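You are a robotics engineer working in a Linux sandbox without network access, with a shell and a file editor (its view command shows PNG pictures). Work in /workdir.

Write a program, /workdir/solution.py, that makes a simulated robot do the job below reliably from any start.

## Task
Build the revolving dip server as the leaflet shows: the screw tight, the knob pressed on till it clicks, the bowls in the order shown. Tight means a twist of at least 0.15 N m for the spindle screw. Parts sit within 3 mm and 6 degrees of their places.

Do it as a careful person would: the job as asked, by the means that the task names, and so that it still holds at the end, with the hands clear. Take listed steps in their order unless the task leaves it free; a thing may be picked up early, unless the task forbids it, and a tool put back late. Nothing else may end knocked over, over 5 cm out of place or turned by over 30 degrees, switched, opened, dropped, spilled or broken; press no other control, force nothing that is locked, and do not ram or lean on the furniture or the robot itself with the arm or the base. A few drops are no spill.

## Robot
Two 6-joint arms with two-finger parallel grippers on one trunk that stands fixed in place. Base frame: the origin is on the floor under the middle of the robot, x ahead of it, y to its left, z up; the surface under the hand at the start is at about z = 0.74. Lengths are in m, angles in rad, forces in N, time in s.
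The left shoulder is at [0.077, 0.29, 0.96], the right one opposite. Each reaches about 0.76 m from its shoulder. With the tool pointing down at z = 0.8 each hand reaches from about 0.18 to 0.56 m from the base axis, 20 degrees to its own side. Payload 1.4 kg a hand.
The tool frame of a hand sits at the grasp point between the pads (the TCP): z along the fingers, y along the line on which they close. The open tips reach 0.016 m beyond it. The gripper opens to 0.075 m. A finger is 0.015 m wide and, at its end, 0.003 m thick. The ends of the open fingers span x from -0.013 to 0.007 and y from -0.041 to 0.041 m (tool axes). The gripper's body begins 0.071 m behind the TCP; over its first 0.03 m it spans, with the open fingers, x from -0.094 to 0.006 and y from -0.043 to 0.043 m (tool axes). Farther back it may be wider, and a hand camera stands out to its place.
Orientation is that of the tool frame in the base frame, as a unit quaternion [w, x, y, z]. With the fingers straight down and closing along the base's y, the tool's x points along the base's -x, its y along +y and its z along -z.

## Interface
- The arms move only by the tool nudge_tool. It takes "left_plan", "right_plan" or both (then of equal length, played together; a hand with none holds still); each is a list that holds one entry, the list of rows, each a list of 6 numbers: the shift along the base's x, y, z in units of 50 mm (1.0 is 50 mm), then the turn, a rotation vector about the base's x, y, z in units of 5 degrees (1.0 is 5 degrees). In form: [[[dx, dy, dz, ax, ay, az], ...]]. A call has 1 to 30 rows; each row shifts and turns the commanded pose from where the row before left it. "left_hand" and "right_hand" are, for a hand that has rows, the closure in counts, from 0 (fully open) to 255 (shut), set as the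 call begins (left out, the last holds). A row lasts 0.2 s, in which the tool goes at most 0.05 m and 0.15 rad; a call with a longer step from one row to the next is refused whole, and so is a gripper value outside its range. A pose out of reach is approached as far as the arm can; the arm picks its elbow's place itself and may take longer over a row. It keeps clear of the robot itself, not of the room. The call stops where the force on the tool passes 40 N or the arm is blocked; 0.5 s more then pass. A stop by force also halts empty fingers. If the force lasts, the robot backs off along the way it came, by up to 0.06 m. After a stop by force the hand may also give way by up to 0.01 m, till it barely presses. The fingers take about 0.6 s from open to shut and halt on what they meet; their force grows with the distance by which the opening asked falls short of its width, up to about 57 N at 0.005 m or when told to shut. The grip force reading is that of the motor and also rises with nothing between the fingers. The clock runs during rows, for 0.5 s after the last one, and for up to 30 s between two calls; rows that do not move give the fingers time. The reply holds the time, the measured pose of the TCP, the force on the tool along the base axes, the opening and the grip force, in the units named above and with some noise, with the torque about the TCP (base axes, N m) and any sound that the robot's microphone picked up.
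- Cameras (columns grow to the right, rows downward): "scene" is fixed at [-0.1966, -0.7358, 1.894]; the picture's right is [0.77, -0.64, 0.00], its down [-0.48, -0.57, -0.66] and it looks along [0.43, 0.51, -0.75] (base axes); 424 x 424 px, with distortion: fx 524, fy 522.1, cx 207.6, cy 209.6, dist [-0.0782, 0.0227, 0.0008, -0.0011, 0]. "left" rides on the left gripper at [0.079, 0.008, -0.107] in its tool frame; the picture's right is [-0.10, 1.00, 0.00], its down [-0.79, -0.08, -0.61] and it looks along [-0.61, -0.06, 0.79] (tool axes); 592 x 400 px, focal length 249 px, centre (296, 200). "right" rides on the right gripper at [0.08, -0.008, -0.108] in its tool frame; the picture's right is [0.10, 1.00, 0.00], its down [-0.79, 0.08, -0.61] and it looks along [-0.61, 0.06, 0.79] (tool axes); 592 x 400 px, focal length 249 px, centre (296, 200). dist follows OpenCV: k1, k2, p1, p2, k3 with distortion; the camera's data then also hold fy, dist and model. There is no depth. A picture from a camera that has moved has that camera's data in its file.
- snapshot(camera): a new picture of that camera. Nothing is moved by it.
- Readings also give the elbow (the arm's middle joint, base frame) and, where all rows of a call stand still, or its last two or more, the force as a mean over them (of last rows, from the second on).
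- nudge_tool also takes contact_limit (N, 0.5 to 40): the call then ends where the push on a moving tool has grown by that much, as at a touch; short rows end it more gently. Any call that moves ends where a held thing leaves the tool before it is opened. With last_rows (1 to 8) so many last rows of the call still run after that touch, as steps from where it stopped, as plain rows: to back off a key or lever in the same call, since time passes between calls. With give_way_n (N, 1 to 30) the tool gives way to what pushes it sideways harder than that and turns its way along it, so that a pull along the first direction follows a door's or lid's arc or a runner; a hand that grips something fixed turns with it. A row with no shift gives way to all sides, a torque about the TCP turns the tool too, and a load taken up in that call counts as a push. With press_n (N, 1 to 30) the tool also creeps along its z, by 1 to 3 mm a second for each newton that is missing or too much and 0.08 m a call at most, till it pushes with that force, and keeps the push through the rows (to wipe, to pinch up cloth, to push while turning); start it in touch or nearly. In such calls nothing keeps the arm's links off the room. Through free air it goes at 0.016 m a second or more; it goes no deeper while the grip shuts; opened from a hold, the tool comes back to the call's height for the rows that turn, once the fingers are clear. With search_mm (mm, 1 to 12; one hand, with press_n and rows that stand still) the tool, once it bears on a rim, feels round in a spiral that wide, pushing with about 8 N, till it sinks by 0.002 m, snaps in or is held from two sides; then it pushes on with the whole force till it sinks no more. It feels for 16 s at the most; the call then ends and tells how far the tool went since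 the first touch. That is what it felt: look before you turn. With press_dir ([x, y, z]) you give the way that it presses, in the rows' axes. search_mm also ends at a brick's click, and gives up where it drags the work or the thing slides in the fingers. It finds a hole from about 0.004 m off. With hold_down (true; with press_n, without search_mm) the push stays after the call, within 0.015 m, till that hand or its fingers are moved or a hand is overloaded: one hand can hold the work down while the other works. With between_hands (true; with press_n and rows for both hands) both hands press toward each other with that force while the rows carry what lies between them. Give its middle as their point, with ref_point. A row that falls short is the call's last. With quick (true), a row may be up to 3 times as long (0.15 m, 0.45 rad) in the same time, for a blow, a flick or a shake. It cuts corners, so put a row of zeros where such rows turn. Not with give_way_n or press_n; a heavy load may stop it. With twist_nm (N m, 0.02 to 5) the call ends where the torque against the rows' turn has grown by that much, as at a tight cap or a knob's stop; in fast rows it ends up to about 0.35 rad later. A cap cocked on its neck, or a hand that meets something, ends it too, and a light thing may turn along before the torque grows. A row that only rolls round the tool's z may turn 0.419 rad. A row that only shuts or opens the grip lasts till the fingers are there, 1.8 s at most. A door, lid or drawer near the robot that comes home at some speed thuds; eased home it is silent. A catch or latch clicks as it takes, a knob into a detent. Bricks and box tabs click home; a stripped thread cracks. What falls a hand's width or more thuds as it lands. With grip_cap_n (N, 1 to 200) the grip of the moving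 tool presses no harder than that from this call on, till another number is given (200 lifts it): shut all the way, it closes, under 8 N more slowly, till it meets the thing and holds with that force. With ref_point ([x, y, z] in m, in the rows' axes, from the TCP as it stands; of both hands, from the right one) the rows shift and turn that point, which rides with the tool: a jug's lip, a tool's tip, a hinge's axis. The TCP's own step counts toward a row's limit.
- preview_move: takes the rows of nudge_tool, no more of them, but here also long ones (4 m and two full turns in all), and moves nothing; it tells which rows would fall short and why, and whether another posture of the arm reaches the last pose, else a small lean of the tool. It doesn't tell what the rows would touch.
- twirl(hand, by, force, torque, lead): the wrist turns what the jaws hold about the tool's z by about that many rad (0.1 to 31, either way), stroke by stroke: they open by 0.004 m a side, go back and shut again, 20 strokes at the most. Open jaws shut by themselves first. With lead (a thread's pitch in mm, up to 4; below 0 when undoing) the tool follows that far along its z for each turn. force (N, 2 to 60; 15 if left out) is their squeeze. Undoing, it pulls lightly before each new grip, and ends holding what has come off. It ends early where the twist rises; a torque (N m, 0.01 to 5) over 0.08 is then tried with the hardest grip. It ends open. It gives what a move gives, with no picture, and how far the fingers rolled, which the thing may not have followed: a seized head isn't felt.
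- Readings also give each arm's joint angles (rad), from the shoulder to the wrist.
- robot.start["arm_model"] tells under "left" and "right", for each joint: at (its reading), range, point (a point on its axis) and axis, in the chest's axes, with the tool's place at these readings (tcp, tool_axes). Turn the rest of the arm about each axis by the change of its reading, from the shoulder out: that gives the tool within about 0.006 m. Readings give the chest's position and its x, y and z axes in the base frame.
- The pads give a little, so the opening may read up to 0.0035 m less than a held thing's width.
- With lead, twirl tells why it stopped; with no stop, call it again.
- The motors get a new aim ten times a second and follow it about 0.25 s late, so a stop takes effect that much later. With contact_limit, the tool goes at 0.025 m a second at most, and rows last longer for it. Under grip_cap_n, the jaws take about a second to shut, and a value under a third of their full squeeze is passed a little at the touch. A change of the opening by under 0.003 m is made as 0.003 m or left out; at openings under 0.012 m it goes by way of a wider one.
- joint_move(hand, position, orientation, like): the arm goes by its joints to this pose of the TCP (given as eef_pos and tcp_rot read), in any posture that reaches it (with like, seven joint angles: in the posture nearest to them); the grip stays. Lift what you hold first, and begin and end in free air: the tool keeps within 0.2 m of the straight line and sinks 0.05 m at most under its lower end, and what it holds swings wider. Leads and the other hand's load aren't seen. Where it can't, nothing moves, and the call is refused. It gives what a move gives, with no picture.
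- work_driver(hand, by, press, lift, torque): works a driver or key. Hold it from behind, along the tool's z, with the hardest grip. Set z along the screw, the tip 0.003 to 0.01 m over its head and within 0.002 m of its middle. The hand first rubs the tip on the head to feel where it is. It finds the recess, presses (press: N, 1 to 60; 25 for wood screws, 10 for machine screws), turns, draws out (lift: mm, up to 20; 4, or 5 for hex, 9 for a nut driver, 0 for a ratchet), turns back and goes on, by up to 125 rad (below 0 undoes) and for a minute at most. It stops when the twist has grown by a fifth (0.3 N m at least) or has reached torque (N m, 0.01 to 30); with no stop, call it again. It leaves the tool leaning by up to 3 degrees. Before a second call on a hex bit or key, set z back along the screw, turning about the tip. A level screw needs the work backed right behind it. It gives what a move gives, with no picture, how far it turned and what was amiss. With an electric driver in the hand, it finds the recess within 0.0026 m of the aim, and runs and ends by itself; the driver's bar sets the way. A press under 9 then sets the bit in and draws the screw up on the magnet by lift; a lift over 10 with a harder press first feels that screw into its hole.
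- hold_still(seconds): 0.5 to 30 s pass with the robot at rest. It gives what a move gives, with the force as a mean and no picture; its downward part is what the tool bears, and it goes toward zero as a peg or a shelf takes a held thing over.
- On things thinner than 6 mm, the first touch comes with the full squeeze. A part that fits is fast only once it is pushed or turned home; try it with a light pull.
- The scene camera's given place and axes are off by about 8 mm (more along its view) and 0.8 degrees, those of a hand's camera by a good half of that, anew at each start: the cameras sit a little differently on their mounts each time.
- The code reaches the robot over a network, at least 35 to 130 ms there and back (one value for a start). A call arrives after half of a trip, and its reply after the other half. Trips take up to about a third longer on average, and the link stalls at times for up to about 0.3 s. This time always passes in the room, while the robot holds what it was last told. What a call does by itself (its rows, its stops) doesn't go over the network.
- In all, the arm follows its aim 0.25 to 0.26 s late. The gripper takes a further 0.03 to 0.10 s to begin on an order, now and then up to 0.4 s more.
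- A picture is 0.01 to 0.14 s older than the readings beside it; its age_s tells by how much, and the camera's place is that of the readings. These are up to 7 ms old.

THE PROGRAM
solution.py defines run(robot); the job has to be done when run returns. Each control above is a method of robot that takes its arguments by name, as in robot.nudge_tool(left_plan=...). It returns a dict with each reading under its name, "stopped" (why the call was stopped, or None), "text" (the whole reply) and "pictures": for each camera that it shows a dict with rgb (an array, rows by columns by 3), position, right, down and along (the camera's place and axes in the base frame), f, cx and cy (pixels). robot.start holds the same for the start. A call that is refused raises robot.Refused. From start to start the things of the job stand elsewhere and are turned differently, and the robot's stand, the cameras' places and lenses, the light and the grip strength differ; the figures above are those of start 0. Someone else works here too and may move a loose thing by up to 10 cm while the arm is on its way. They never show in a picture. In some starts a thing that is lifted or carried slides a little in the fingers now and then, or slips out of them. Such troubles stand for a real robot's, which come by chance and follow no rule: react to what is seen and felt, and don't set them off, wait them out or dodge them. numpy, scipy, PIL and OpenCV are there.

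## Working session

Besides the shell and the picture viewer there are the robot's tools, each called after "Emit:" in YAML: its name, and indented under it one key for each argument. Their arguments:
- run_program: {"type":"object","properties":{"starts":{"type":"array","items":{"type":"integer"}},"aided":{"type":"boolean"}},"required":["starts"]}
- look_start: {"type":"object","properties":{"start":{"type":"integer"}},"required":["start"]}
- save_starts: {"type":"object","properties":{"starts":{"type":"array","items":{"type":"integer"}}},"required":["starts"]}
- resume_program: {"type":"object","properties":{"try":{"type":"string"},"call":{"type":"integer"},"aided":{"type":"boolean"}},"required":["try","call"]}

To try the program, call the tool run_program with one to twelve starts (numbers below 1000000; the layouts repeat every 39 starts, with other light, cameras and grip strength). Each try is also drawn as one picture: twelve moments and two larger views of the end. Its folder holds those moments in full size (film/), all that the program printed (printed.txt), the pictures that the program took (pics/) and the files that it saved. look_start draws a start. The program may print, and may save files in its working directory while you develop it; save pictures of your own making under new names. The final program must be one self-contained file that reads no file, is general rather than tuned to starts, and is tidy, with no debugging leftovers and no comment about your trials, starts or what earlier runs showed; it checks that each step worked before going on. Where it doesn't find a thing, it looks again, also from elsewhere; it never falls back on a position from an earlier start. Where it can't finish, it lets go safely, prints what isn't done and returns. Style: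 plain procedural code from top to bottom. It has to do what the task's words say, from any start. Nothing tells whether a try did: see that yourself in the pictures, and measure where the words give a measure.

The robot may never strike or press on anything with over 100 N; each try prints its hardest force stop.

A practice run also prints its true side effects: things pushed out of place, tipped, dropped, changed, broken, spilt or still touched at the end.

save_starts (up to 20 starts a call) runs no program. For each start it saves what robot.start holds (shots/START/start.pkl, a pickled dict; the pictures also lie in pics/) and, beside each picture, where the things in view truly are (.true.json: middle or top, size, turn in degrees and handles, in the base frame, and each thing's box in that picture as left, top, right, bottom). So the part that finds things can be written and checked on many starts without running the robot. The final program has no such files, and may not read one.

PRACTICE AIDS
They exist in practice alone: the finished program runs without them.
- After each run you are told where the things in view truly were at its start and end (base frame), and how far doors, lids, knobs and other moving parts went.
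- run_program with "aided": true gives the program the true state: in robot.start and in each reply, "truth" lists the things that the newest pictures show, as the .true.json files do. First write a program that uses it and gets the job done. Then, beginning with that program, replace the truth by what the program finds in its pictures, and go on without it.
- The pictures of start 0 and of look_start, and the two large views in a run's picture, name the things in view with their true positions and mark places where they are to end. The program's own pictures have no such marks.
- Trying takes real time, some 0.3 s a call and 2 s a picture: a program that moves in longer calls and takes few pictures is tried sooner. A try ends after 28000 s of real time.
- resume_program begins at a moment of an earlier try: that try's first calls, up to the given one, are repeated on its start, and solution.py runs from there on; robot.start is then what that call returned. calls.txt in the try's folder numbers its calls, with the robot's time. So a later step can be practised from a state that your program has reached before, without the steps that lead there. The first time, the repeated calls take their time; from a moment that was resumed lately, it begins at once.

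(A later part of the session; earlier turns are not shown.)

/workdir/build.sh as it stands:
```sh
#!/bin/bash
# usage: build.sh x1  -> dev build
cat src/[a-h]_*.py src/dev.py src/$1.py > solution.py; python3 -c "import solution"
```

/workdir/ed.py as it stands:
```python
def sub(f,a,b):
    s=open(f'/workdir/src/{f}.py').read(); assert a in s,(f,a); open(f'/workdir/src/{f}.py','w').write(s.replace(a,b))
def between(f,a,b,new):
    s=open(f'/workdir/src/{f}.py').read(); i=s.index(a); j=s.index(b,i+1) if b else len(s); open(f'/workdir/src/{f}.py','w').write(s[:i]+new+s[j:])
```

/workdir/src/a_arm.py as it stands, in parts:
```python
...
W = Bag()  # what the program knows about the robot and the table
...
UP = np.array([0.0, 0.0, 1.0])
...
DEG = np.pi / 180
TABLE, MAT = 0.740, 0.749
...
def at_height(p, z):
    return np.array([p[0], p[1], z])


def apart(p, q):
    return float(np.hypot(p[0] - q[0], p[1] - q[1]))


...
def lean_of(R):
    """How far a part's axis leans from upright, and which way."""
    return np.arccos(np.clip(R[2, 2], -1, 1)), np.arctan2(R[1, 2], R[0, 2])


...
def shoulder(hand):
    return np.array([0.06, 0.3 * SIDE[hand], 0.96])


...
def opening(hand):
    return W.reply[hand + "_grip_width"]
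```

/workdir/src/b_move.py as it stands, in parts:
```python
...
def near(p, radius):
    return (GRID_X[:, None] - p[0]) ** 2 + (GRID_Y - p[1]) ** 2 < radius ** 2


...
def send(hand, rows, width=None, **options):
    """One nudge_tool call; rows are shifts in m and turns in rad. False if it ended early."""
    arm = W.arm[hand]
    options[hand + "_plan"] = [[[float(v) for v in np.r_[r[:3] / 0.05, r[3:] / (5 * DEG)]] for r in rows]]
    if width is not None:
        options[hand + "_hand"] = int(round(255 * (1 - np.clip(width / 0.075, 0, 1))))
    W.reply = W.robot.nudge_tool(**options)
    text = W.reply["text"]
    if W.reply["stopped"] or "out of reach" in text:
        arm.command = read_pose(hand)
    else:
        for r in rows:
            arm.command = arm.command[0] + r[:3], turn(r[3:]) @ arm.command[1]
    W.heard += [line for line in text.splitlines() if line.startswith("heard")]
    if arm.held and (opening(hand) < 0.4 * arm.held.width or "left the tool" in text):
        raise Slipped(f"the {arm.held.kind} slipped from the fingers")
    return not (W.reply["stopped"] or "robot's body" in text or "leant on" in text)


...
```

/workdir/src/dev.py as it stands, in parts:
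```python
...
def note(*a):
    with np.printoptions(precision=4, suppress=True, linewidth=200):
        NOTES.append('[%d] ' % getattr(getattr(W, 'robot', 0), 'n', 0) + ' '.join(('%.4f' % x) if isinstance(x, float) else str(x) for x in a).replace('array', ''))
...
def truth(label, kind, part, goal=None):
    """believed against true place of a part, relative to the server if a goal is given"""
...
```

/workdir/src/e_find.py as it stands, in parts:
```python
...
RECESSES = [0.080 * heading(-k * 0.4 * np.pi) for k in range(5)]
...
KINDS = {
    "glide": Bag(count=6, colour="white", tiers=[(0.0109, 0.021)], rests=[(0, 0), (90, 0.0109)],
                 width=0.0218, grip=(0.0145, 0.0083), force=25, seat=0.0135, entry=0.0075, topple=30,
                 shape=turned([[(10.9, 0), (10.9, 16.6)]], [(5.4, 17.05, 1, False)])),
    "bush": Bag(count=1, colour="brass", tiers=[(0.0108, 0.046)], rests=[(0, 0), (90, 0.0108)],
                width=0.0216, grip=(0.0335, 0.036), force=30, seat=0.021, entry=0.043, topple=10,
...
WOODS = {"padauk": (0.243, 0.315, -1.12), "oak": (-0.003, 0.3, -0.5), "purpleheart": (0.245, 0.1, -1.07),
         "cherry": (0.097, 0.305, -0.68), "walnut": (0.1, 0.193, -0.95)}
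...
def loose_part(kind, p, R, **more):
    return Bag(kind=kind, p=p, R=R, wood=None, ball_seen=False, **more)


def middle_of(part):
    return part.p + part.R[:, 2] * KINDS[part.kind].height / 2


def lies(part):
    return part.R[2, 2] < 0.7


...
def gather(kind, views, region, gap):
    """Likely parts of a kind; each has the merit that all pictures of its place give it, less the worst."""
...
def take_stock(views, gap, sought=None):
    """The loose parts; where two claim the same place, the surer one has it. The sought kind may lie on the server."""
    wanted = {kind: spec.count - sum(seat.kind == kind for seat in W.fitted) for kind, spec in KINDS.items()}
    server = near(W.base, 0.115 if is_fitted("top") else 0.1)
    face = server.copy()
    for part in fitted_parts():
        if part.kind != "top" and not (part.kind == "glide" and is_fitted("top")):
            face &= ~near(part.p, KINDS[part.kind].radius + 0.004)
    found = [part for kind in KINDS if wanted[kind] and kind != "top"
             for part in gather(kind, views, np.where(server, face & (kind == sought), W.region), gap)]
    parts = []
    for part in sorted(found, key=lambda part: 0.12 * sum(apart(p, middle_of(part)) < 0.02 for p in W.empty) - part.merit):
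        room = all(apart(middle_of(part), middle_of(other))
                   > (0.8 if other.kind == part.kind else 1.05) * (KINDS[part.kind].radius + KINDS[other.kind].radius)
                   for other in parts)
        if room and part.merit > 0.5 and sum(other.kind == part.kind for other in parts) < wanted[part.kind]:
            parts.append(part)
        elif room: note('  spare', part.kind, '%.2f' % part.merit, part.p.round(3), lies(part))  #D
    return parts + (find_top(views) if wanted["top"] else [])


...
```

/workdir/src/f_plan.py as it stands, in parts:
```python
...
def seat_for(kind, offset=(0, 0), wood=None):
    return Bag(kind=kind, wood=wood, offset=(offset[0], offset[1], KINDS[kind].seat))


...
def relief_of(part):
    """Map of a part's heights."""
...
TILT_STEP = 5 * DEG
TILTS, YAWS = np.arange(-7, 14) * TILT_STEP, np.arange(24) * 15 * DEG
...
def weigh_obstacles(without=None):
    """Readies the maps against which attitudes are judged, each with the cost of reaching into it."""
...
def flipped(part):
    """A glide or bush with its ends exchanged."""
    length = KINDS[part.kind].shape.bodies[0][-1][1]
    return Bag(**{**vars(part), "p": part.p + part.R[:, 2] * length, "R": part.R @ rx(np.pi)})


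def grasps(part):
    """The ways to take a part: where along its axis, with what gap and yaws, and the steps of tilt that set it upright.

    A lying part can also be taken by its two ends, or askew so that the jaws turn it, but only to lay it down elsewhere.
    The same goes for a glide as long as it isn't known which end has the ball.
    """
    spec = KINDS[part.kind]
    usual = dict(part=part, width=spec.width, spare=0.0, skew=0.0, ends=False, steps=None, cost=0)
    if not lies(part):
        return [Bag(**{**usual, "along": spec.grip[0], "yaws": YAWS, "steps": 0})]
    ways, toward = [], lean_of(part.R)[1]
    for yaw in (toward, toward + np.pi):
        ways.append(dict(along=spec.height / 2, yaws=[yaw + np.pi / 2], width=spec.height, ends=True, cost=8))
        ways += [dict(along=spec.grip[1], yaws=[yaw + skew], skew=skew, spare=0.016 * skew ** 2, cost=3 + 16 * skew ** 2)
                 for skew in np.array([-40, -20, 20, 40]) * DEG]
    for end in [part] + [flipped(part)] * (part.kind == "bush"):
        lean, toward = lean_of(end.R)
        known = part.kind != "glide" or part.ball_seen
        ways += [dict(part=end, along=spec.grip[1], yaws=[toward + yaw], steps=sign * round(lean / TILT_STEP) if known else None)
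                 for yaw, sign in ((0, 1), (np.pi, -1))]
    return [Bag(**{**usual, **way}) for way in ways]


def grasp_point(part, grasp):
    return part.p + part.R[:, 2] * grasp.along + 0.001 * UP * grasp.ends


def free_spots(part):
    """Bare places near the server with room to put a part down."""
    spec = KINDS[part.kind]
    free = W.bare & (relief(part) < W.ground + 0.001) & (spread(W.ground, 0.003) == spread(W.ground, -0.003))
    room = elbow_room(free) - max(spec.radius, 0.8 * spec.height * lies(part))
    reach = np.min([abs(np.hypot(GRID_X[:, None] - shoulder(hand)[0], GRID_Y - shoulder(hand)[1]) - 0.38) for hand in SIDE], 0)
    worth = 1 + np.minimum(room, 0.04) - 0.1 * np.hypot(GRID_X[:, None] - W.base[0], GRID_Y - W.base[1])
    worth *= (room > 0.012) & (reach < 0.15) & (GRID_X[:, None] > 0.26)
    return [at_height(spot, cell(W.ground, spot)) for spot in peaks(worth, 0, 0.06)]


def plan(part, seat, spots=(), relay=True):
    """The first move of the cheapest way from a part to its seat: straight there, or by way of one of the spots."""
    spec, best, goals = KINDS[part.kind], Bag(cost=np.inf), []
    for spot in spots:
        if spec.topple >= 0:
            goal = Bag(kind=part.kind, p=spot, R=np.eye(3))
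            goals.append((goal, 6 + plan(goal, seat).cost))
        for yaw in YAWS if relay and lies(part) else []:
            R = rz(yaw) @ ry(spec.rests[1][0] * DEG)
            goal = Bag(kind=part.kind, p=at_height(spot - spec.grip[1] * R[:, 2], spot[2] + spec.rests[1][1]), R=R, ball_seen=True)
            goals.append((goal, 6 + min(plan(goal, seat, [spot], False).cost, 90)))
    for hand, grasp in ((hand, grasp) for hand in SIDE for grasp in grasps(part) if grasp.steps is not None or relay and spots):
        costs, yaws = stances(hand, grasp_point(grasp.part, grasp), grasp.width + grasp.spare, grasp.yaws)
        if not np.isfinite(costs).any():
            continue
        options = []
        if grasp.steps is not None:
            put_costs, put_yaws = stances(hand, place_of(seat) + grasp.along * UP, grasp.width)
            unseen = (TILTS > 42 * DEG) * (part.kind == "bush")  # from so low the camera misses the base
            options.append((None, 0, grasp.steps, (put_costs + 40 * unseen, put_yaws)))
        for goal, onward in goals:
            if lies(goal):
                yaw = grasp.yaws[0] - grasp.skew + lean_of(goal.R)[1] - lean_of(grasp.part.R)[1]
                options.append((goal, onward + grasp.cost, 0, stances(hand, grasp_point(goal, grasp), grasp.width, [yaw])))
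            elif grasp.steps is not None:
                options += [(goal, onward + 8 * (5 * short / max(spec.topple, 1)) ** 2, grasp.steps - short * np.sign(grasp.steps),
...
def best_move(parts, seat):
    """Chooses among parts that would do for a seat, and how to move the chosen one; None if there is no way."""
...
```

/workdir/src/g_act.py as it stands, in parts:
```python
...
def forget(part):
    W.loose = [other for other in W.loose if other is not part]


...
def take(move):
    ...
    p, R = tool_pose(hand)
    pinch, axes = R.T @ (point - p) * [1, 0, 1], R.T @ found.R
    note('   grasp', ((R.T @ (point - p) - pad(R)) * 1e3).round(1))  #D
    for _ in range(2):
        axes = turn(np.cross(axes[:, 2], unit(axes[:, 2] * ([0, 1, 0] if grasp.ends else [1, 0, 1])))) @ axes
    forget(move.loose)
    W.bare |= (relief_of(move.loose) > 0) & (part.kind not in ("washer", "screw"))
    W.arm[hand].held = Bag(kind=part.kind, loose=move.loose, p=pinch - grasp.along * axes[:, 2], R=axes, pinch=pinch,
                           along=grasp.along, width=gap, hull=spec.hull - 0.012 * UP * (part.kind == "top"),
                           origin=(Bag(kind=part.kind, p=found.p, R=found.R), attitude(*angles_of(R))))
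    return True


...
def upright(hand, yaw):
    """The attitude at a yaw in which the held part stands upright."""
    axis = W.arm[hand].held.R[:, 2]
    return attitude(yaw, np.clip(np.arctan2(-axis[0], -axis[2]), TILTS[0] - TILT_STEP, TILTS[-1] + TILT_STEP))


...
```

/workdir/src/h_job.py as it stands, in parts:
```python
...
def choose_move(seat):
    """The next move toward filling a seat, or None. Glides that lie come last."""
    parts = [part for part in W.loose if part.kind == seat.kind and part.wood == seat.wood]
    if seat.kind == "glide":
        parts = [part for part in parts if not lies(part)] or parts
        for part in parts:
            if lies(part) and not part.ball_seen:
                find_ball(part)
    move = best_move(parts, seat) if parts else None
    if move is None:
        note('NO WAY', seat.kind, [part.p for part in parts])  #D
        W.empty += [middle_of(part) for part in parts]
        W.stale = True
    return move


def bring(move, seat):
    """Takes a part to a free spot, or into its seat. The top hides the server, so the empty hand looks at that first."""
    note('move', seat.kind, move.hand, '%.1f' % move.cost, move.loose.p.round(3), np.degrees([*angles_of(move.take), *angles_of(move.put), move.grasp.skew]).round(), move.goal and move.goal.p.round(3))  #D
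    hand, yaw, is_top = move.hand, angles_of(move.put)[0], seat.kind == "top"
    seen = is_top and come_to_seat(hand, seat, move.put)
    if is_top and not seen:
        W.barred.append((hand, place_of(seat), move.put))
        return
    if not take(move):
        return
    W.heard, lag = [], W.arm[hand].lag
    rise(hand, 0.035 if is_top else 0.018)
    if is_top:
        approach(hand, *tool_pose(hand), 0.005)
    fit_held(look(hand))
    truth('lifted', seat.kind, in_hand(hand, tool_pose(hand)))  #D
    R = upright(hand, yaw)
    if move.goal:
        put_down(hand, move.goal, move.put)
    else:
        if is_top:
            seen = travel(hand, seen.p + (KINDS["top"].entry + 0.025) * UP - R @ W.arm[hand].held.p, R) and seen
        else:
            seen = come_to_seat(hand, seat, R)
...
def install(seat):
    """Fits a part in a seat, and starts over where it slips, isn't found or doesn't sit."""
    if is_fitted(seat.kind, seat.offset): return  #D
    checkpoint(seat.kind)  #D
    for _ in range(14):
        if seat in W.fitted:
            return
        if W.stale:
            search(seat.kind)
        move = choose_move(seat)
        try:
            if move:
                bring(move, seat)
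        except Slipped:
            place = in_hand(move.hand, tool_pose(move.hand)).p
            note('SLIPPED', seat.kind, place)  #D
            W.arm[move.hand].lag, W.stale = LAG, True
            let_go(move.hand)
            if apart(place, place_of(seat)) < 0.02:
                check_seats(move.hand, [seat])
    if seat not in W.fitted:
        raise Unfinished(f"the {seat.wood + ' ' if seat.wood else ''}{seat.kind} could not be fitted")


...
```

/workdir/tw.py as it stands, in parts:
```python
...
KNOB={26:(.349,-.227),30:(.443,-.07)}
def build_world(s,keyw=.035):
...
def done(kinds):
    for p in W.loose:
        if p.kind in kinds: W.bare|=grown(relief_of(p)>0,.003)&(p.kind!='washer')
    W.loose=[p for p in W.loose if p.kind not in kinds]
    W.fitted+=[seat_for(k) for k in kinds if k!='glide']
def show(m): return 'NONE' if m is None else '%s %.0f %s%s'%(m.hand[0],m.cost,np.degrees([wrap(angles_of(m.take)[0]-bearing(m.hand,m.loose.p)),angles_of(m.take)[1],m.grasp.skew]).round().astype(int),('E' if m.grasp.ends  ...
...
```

```bash
cd /workdir && cp -r src src_bak_c8 && python3 - <<'EOF'
from ed import *
between('f_plan','def grasps(part):','def free_spots(part):','''def grasps(part):
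    """The ways to take a part: where along its axis, with what gap and yaws, and the steps of tilt that set it upright.

    A lying part can also be taken by its two ends, askew so that the jaws turn it, or by the screw's shank,
    but only to lay it down elsewhere. The same goes for a glide as long as it isn't known which end has the ball.
    """
    spec = KINDS[part.kind]
    usual = dict(part=part, width=spec.width, spare=0.0, skew=0.0, lift=0.0, ends=False, steps=None, cost=0)
    if not lies(part):
        return [Bag(**{**usual, "along": spec.grip[0], "yaws": YAWS, "steps": 0})]
    ways, toward = [], lean_of(part.R)[1]
    for yaw in (toward, toward + np.pi):
        ways.append(dict(along=spec.height / 2, yaws=[yaw + np.pi / 2], width=spec.height, lift=0.001, ends=True, cost=8))
        for skew in np.array([-40, -20, 0, 20, 40]) * DEG:
            askew = dict(yaws=[yaw + skew], skew=skew, spare=0.016 * skew ** 2)
            ways += [dict(askew, along=spec.grip[1], cost=3 + 16 * skew ** 2)] * bool(skew)
            ways += [dict(askew, along=0.009, width=0.0069, lift=0.002, cost=10 + 24 * skew ** 2)] * (part.kind == "screw")
    for end in [part] + [flipped(part)] * (part.kind == "bush"):
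        lean, toward = lean_of(end.R)
        known = part.kind != "glide" or part.ball_seen
        ways += [dict(part=end, along=spec.grip[1], yaws=[toward + yaw], steps=sign * round(lean / TILT_STEP) if known else None)
                 for yaw, sign in ((0, 1), (np.pi, -1))]
    return [Bag(**{**usual, **way}) for way in ways]


def grasp_point(part, grasp):
    return part.p + part.R[:, 2] * grasp.along + grasp.lift * UP


''')
sub('f_plan','''    """The first move of the cheapest way from a part to its seat: straight there, or by way of one of the spots."""''',
'''    """The first move of the cheapest way from a part to its seat, straight or by way of a spot; with no seat, to a spot."""''')
sub('f_plan','goals.append((goal, 6 + plan(goal, seat).cost))','goals.append((goal, 6 + plan(goal, seat).cost if seat else 0))')
sub('f_plan','''        if grasp.steps is not None:
            put_costs''','''        if seat and grasp.steps is not None:
            put_costs''')
s=open('src/f_plan.py').read()
s+='''

def clearing_move(part, seat, cost):
    """A move that takes a knob or a bowl from beside a part, if the part then costs much less than now; else None."""
    everything = W.loose
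    neighbours = sorted((other for other in W.loose if other is not part and other.kind in ("knob", "bowl")
                         and apart(other.p, part.p) < 0.12), key=lambda other: apart(other.p, part.p))
    for neighbour in neighbours:
        forget(neighbour)
        move = best_move([part], seat)
        if move and move.cost < cost - 15:
            W.loose = everything
            weigh_obstacles(neighbour)
            move = plan(neighbour, None, [spot for spot in free_spots(neighbour) if apart(spot, part.p) > 0.14])
            return Bag(loose=neighbour, **vars(move)) if move.cost < 25 else None
    W.loose = everything
    return None
'''
open('src/f_plan.py','w').write(s)
between('h_job','    move = best_move(parts, seat) if parts else None','def bring(move, seat)','''    move = best_move(parts, seat) if parts else None
    if parts and (move is None or move.cost > 38):
        move = clearing_move(move.loose if move else parts[0], seat, move.cost if move else np.inf) or move
    if move is None:
        note('NO WAY', seat.kind, [part.p for part in parts])  #D
        W.empty += [middle_of(part) for part in parts]
        W.stale = True
    return move


''')
sub('h_job','seat.kind == "top"\n    seen = is_top','move.loose.kind == "top"\n    seen = is_top')
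sub('h_job',"note('move', seat.kind,","note('move', move.loose.kind,")
sub('h_job',"truth('lifted', seat.kind,","truth('lifted', move.loose.kind,")
sub('h_job','''    for _ in range(14):
        if seat in W.fitted:
            return
        if W.stale:
            search''','''    last_search = W.searches + 5
    for _ in range(14):
        if seat in W.fitted or W.stale and W.searches == last_search:
            break
        if W.stale:
            search''')
sub('b_move','opening(hand) < 0.4 * arm.held.width','opening(hand) < 0.4 * arm.held.gripped')
sub('g_act','along=grasp.along, width=gap, hull=spec.hull - 0.012 * UP * (part.kind == "top"),\n','along=grasp.along, width=gap, gripped=opening(hand),\n                           hull=spec.hull - 0.012 * UP * (part.kind == "top"),\n')
sub('e_find','''    found = [part for kind in KINDS if wanted[kind] and kind != "top"
             for part in gather(kind, views, np.where(server, face & (kind == sought), W.region), gap)]''','''    table = W.region & (near(shoulder("left"), 0.7) | near(shoulder("right"), 0.7))
    found = [part for kind in KINDS if wanted[kind] and kind != "top"
             for part in gather(kind, views, np.where(server, face & (kind == sought), table), gap)]''')
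EOF
cat > tw3.py <<'EOF'
from tw import *
rng=np.random.default_rng(int(os.environ.get('SEED',0)))
def sim(s):
    w=build_world(s); out=[]; t0=time.time()
    if s not in KNOB:
        for _ in range(999):
            p=w+[.125,-.031,0]+[rng.uniform(-.14,.14),rng.uniform(-.125,.125),0]
            if all(apart(p,middle_of(o))>.024+KINDS[o.kind].radius+.02 for o in W.loose) and not (W.key&near(p,.035)).any() and not (W.clutter&near(p,.03)).any(): break
        k=loose_part('knob',at_height(p,MAT),np.eye(3)); W.loose.append(k); W.bare&=relief_of(k)==0
    done(('glide',))
    for seat in [seat_for(k) for k in ('bush','top','washer','screw','knob')]+[seat_for('bowl',p,w) for p,w in zip(RECESSES,WOODS)]:
        for k in range(5):
            m=choose_move(seat)
            if m is None: out.append(seat.kind+' NONE' if any(p.kind==seat.kind for p in W.loose) else '-'); break
            if m.cost>20 or m.goal: out.append(m.loose.kind+' '+show(m)+('S' if m.grasp.width<.01 else ''))
            forget(m.loose); W.bare|=(relief_of(m.loose)>0)&(m.loose.kind not in('washer','screw'))
            if not m.goal: break
            m.loose.p,m.loose.R=m.goal.p,m.goal.R; W.loose.append(m.loose)
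        W.fitted.append(seat)
    print(s,'; '.join(out),'%.0fs'%(time.time()-t0),flush=True)
for s in [int(a) for a in sys.argv[1:]] or range(39): sim(s)
EOF
(python3 tw3.py $(seq 0 19) > /tmp/a.txt &  python3 tw3.py $(seq 20 38) > /tmp/b.txt; wait); cat /tmp/a.txt /tmp/b.txt
```

```text
0 screw r 29 [ 93 -20   0]E> 9s
1 screw r 48 [-53  45 -20]>S 7s
2 screw r 18 [ 0 -5  0]> 8s
3  2s
4 screw r 20 [53 50  0] 7s
5  9s
6 screw r 16 [30  5  0]> 9s
7 screw r 44 [10 45 40]> 8s
8 screw l 36 [13 35  0]E> 7s
9 screw r 35 [34 40  0]E> 7s
10  2s
11 bowl r 7 [33 35  0]>; screw l 35 [17 45  0]E> 16s
12 screw r 19 [-87  10   0]> 8s
13 screw r 36 [24 -5  0]>S 5s
14  2s
15 screw l 32 [46 45  0] 7s
16  6s
17 bush r 21 [  6 -25   0]> 14s
18  2s
19 screw r 31 [-7 25  0]>S 6s
20 screw r 32 [-62  25   0]>S 7s
21 screw r 31 [ 8 35  0]E> 7s
22  2s
23  2s
24  2s
25 screw r 30 [-20  20  20]> 7s
26 knob r 0 [-14   5   0]>; screw r 35 [-28  40   0]>S; bowl r 11 [18  0  0]> 16s
27  2s
28 screw r 34 [ 46 -10  20]> 6s
29 screw r 33 [ 6 35  0]E> 6s
30 bush l 27 [-66 -25   0]> 14s
31 screw r 17 [-47   5   0]> 7s
32 screw r 23 [-94  20   0]> 6s
33  2s
34  2s
35 - 2s
36 screw r 26 [-9 20  0]>; bowl r 30 [17 20  0]> 9s
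37  2s
38 screw r 24 [12 15  0]> 7s
```

```bash
cd /workdir && ./build.sh xf && (nohup sh -c 'for i in $(seq 1 100); do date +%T; ps -eo rss,time,cmd --sort=-rss | head -7 | cut -c1-100; free -m | sed -n 2p; sleep 30; done' > /tmp/mon.txt 2>&1 &) ; echo ok
```

```text
ok
```

Emit:
run_program:
  starts: [26,11,1,7,36]
  aided: true

```text
start 26: the program ran to its end; ended at 1596 s after 1094 calls; force stops 0; side effects: none; picture: runs/025_start26/film.png
truly, at the start (base frame, m): server base middle [0.573, 0.133, 0.772], turned -12.0 degrees; ball glide middle [0.366, 0.523, 0.759], turned 150.0 degrees; ball glide middle [0.34, 0.476, 0.759], turned -81.0 degrees; ball glide middle [0.359, 0.44, 0.759], turned -113.0 degrees; ball glide middle [0.622, 0.323, 0.759], turned 151.0 degrees; ball glide middle [0.37, 0.328, 0.759], turned 5.0 degrees; ball glide middle [0.422, 0.311, 0.759], turned -81.0 degrees; spindle bush middle [0.424, -0.104, 0.772], turned 178.0 degrees; server top middle [0.522, 0.452, 0.765], turned -81.0 degrees; stepped washer middle [0.355, -0.16, 0.759], turned -90.0 degrees; walnut dip bowl middle [0.484, -0.208, 0.764], turned 0.0 degrees; cherry dip bowl middle [0.547, -0.304, 0.764], turned 51.0 degrees; purpleheart dip bowl middle [0.507, -0.065, 0.764], turned -58.0 degrees; oak dip bowl middle [0.367, -0.325, 0.764], turned 94.0 degrees; padauk dip bowl middle [0.605, -0.195, 0.764], turned -90.0 degrees; spindle screw middle [0.397, -0.248, 0.754], turned -18.0 degrees
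truly, at the end (base frame, m): server base middle [0.417, 0.056, 0.772], turned 20.0 degrees; server top middle [0.418, 0.055, 0.791], turned -126.0 degrees; walnut dip bowl middle [0.443, 0.131, 0.796], turned 44.0 degrees; cherry dip bowl middle [0.353, 0.103, 0.796], turned 80.0 degrees; purpleheart dip bowl middle [0.353, 0.009, 0.796], turned 15.0 degrees; oak dip bowl middle [0.443, -0.021, 0.796], turned 123.0 degrees; padauk dip bowl middle [0.498, 0.056, 0.796], turned -90.0 degrees; dome knob middle [0.418, 0.055, 0.815], turned 155.0 degrees; blue tee hex key middle [0.432, -0.24, 0.797], turned -88.0 degrees; first server parts board middle [0.485, 0.441, 0.744], turned -81.0 degrees; second server parts board middle [0.48, -0.19, 0.764], turned -90.0 degrees
The dip server is built.

start 11: the program ran to its end; ended at 1249 s after 836 calls; force stops 0; side effects: none; picture: runs/025_start11/film.png
truly, at the start (base frame, m): server base middle [0.478, 0.159, 0.772], turned 170.0 degrees; ball glide middle [0.278, 0.582, 0.759], turned 124.0 degrees; ball glide middle [0.292, 0.523, 0.759], turned -118.0 degrees; ball glide middle [0.298, 0.433, 0.759], turned 54.0 degrees; ball glide middle [0.278, 0.331, 0.759], turned 76.0 degrees; ball glide middle [0.425, 0.311, 0.759], turned 16.0 degrees; ball glide middle [0.347, 0.332, 0.759], turned -90.0 degrees; spindle bush middle [0.411, -0.276, 0.772], turned 32.0 degrees; server top middle [0.468, 0.455, 0.765], turned -90.0 degrees; stepped washer middle [0.305, -0.11, 0.759], turned -90.0 degrees; walnut dip bowl middle [0.45, -0.114, 0.764], turned 28.0 degrees; cherry dip bowl middle [0.587, -0.244, 0.764], turned -4.0 degrees; purpleheart dip bowl middle [0.316, -0.246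, 0.764], turned -179.0 degrees; oak dip bowl middle [0.544, -0.04, 0.764], turned 98.0 degrees; padauk dip bowl middle [0.555, -0.145, 0.764], turned -90.0 degrees; spindle screw middle [0.333, -0.197, 0.754], turned -133.0 degrees
truly, at the end (base frame, m): server base middle [0.347, 0.1, 0.772], turned -164.0 degrees; server top middle [0.347, 0.1, 0.791], turned -140.0 degrees; walnut dip bowl middle [0.39, 0.168, 0.796], turned 75.0 degrees; cherry dip bowl middle [0.297, 0.162, 0.796], turned 40.0 degrees; purpleheart dip bowl middle [0.273, 0.071, 0.796], turned -153.0 degrees; oak dip bowl middle [0.353, 0.021, 0.796], turned 111.0 degrees; padauk dip bowl middle [0.424, 0.081, 0.796], turned -93.0 degrees; dome knob middle [0.347, 0.1, 0.815], turned -47.0 degrees; first server parts board middle [0.43, 0.45, 0.744], turned -90.0 degrees; blue tee hex key middle [0.382, -0.19, 0.797], turned -91.0 degrees; second server parts board middle [0.43, -0.14, 0.764], turned -90.0 degrees
The dip server is built.

start 1: the program ran to its end; ended at 1396 s after 885 calls; force stops 0; side effects: none; picture: runs/025_start1/film.png
truly, at the start (base frame, m): server base middle [0.371, 0.053, 0.772], turned -112.0 degrees; ball glide middle [0.248, 0.484, 0.759], turned 18.0 degrees; ball glide middle [0.253, 0.396, 0.759], turned 77.0 degrees; ball glide middle [0.222, 0.335, 0.759], turned -123.0 degrees; ball glide middle [0.268, 0.284, 0.759], turned 116.0 degrees; ball glide middle [0.26, 0.213, 0.759], turned -49.0 degrees; ball glide middle [0.514, 0.212, 0.759], turned 65.0 degrees; spindle bush middle [0.238, -0.343, 0.772], turned 0.0 degrees; server top middle [0.45, 0.426, 0.765], turned -92.0 degrees; stepped washer middle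 [0.253, -0.222, 0.759], turned -88.0 degrees; walnut dip bowl middle [0.419, -0.252, 0.764], turned -88.0 degrees; cherry dip bowl middle [0.525, -0.321, 0.764], turned -71.0 degrees; purpleheart dip bowl middle [0.536, -0.171, 0.764], turned 153.0 degrees; oak dip bowl middle [0.421, -0.342, 0.764], turned -88.0 degrees; padauk dip bowl middle [0.504, -0.249, 0.764], turned -88.0 degrees; spindle screw middle [0.269, -0.309, 0.754], turned 143.0 degrees
truly, at the end (base frame, m): server base middle [0.371, 0.053, 0.772], turned -112.0 degrees; server top middle [0.372, 0.053, 0.791], turned -154.0 degrees; stepped washer middle [0.372, 0.053, 0.81], turned -112.0 degrees; walnut dip bowl middle [0.43, 0.109, 0.796], turned 32.0 degrees; cherry dip bowl middle [0.336, 0.124, 0.796], turned 4.0 degrees; purpleheart dip bowl middle [0.293, 0.043, 0.796], turned -174.0 degrees; oak dip bowl middle [0.359, -0.025, 0.796], turned -26.0 degrees; padauk dip bowl middle [0.443, 0.016, 0.796], turned -32.0 degrees; spindle screw middle [0.371, 0.053, 0.809], turned 29.0 degrees; dome knob middle [0.372, 0.053, 0.815], turned 24.0 degrees; blue tee hex key middle [0.332, -0.299, 0.797], turned -88.0 degrees; first server parts board middle [0.38, 0.35, 0.744], turned -90.0 degrees; second server parts board middle [0.379, -0.248, 0.764], turned -88.0 degrees; finishing pyramid middle [0.469, 0.757, 0.9], turned 90.0 degrees
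The dip server is built.

start 7: the program ran to its end; ended at 1754 s after 1190 calls; force stops 0; side effects: none; picture: runs/025_start7/film.png
truly, at the start (base frame, m): server base middle [0.549, 0.011, 0.772], turned 0.0 degrees; ball glide middle [0.391, 0.331, 0.759], turned 161.0 degrees; ball glide middle [0.671, 0.166, 0.759], turned -47.0 degrees; ball glide middle [0.511, 0.171, 0.759], turned 154.0 degrees; ball glide middle [0.397, 0.246, 0.759], turned -97.0 degrees; ball glide middle [0.39, 0.189, 0.759], turned -97.0 degrees; ball glide middle [0.444, 0.179, 0.759], turned -97.0 degrees; spindle bush middle [0.494, -0.156, 0.772], turned 60.0 degrees; server top middle [0.605, 0.395, 0.765], turned -28.0 degrees; stepped washer middle [0.405, -0.26, 0.759], turned -90.0 degrees; walnut dip bowl middle [0.479, -0.228, 0.764], turned -10.0 degrees; cherry dip bowl middle [0.549, -0.425, 0.764], turned 105.0 degrees; purpleheart dip bowl middle [0.663, -0.204, 0.764], turned 83.0 degrees; oak dip bowl middle [0.386, -0.393, 0.764], turned -41.0 degrees; padauk dip bowl middle [0.655, -0.295, 0.764], turned -90.0 degrees; spindle screw middle [0.446, -0.375, 0.754], turned -40.0 degrees
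truly, at the end (base frame, m): server base middle [0.423, 0.059, 0.772], turned 8.0 degrees; server top middle [0.423, 0.059, 0.791], turned -71.0 degrees; stepped washer middle [0.423, 0.059, 0.81], turned -80.0 degrees; purpleheart dip bowl middle [0.348, 0.033, 0.796], turned 116.0 degrees; oak dip bowl middle [0.425, -0.022, 0.796], turned -11.0 degrees; padauk dip bowl middle [0.5, 0.036, 0.796], turned -59.0 degrees; spindle screw middle [0.423, 0.059, 0.809], turned -64.0 degrees; dome knob middle [0.423, 0.059, 0.814], turned -152.0 degrees; blue tee hex key middle [0.483, -0.34, 0.797], turned -78.0 degrees; second server parts board middle [0.53, -0.29, 0.764], turned -90.0 degrees; first server parts board middle [0.541, 0.286, 0.744], turned -97.0 degrees; workshop drawing middle [0.39, 0.83, 0.88], its own corners [[0.478, 0.736, 0.88], [0.449, 0.944, 0.88], [0.302, 0.924, 0.88], [0.331, 0.716, 0.88]], 100% lying open; finishing pyramid middle [0.619, 0.707, 0.9], turned 90.0 degrees
The dip server is built.

start 36: the program ran to its end; ended at 1434 s after 913 calls; force stops 0; side effects: none; picture: runs/025_start36/film.png
truly, at the start (base frame, m): server base middle [0.63, 0.06, 0.772], turned -10.0 degrees; ball glide middle [0.457, 0.472, 0.759], turned 167.0 degrees; ball glide middle [0.441, 0.404, 0.759], turned -84.0 degrees; ball glide middle [0.448, 0.347, 0.759], turned -84.0 degrees; ball glide middle [0.57, 0.296, 0.759], turned 7.0 degrees; spindle bush middle [0.437, -0.107, 0.772], turned 95.0 degrees; server top middle [0.631, 0.471, 0.765], turned -81.0 degrees; stepped washer middle [0.459, -0.213, 0.759], turned -93.0 degrees; walnut dip bowl middle [0.616, -0.324, 0.764], turned -140.0 degrees; cherry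 dip bowl middle [0.711, -0.374, 0.764], turned 7.0 degrees; purpleheart dip bowl middle [0.711, -0.171, 0.764], turned -93.0 degrees; oak dip bowl middle [0.552, -0.124, 0.764], turned -56.0 degrees; padauk dip bowl middle [0.464, -0.314, 0.764], turned 171.0 degrees; spindle screw middle [0.47, -0.254, 0.754], turned 177.0 degrees; dome knob middle [0.636, -0.125, 0.77], turned 68.0 degrees; blue tee hex key middle [0.532, -0.297, 0.797], turned -93.0 degrees
truly, at the end (base frame, m): server base middle [0.471, 0.052, 0.772], turned 15.0 degrees; server top middle [0.472, 0.053, 0.791], turned -130.0 degrees; stepped washer middle [0.471, 0.053, 0.81], turned -38.0 degrees; walnut dip bowl middle [0.501, 0.128, 0.796], turned -110.0 degrees; cherry dip bowl middle [0.41, 0.104, 0.796], turned 46.0 degrees; purpleheart dip bowl middle [0.404, 0.011, 0.796], turned -64.0 degrees; oak dip bowl middle [0.491, -0.025, 0.796], turned -43.0 degrees; padauk dip bowl middle [0.551, 0.048, 0.796], turned -162.0 degrees; spindle screw middle [0.471, 0.052, 0.809], turned -4.0 degrees; dome knob middle [0.472, 0.053, 0.815], turned 94.0 degrees; blue tee hex key middle [0.532, -0.297, 0.797], turned -93.0 degrees; first server parts board middle [0.585, 0.362, 0.744], turned -84.0 degrees; second server parts board middle [0.582, -0.249, 0.764], turned -93.0 degrees
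The dip server is built.
```

```bash
cd /workdir; N=45 python3 rep.py '025*' 2>&1 | cut -c1-1100; grep -h "real time" runs/025*/notes.txt; sed -n '200,212p' /tmp/mon.txt
```

```text
025_start1 | The dip server is built. | [885] 87s strokes ['85', '173', '8', '8'] 6.55 snap
     809:retry bowl 
025_start7 | The dip server is built. | [1190] 143s strokes ['96', '38', '40', '44'] 5.93 snap
     118:dragged [0.4183 0.0564 0.74 ] [0.4229 0.0454 0; 284:refind glide NONE; 284:SEARCH glide; 480:stage screw; 485:refind screw NONE; 485:SEARCH screw; 543:stage screw; 599:retry screw; 608:retry screw; 617:retry screw; 626:retry screw; 637:retry screw; 654:retry screw; 676:retry screw; 678:NOT IN screw; 705:refind screw NONE; 705:SEARCH screw; 1020:retry knob 
025_start11 | The dip server is built. | [836] 96s strokes ['174', '174', '83', '24'] 6.11 snap
     115:dragged [0.3492 0.1001 0.74 ] [0.3536 0.1024 0; 349:retry bush; 423:stage screw; 765:retry bowl 
025_start26 | The dip server is built. | [1094] 94s strokes ['84', '45', '48', '39'] 5.93 snap
     301:dragged [0.4023 0.0608 0.74 ] [0.4036 0.0601 0; 615:retry washer; 620:stage knob; 1034:stage bowl 
025_start36 | The dip server is built. | [913] 77s strokes ['44', '106', '109', '159'] 6.97 snap
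     116:dragged [0.4648 0.0551 0.74 ] [0.4707 0.0466 0; 319:retry glide; 437:retry washer; 442:stage screw; 855:stage bowl 
[885] real time 1938.9349 mem 604 cpu 87
[836] real time 1712.4165 mem 626 cpu 96
[1094] real time 1958.0366 mem 616 cpu 94
[913] real time 1976.5747 mem 620 cpu 77
[1190] real time 2225.3756 mem 1119 cpu 143
  RSS     TIME CMD
19200 00:03:10 /process_api --firecracker-init --addr 0.0.0.0:2024 --max-ws-buffer-size 32768 --bloc
Mem:            3984        3335         492          13         391         649
14:19:42
  RSS     TIME CMD
```

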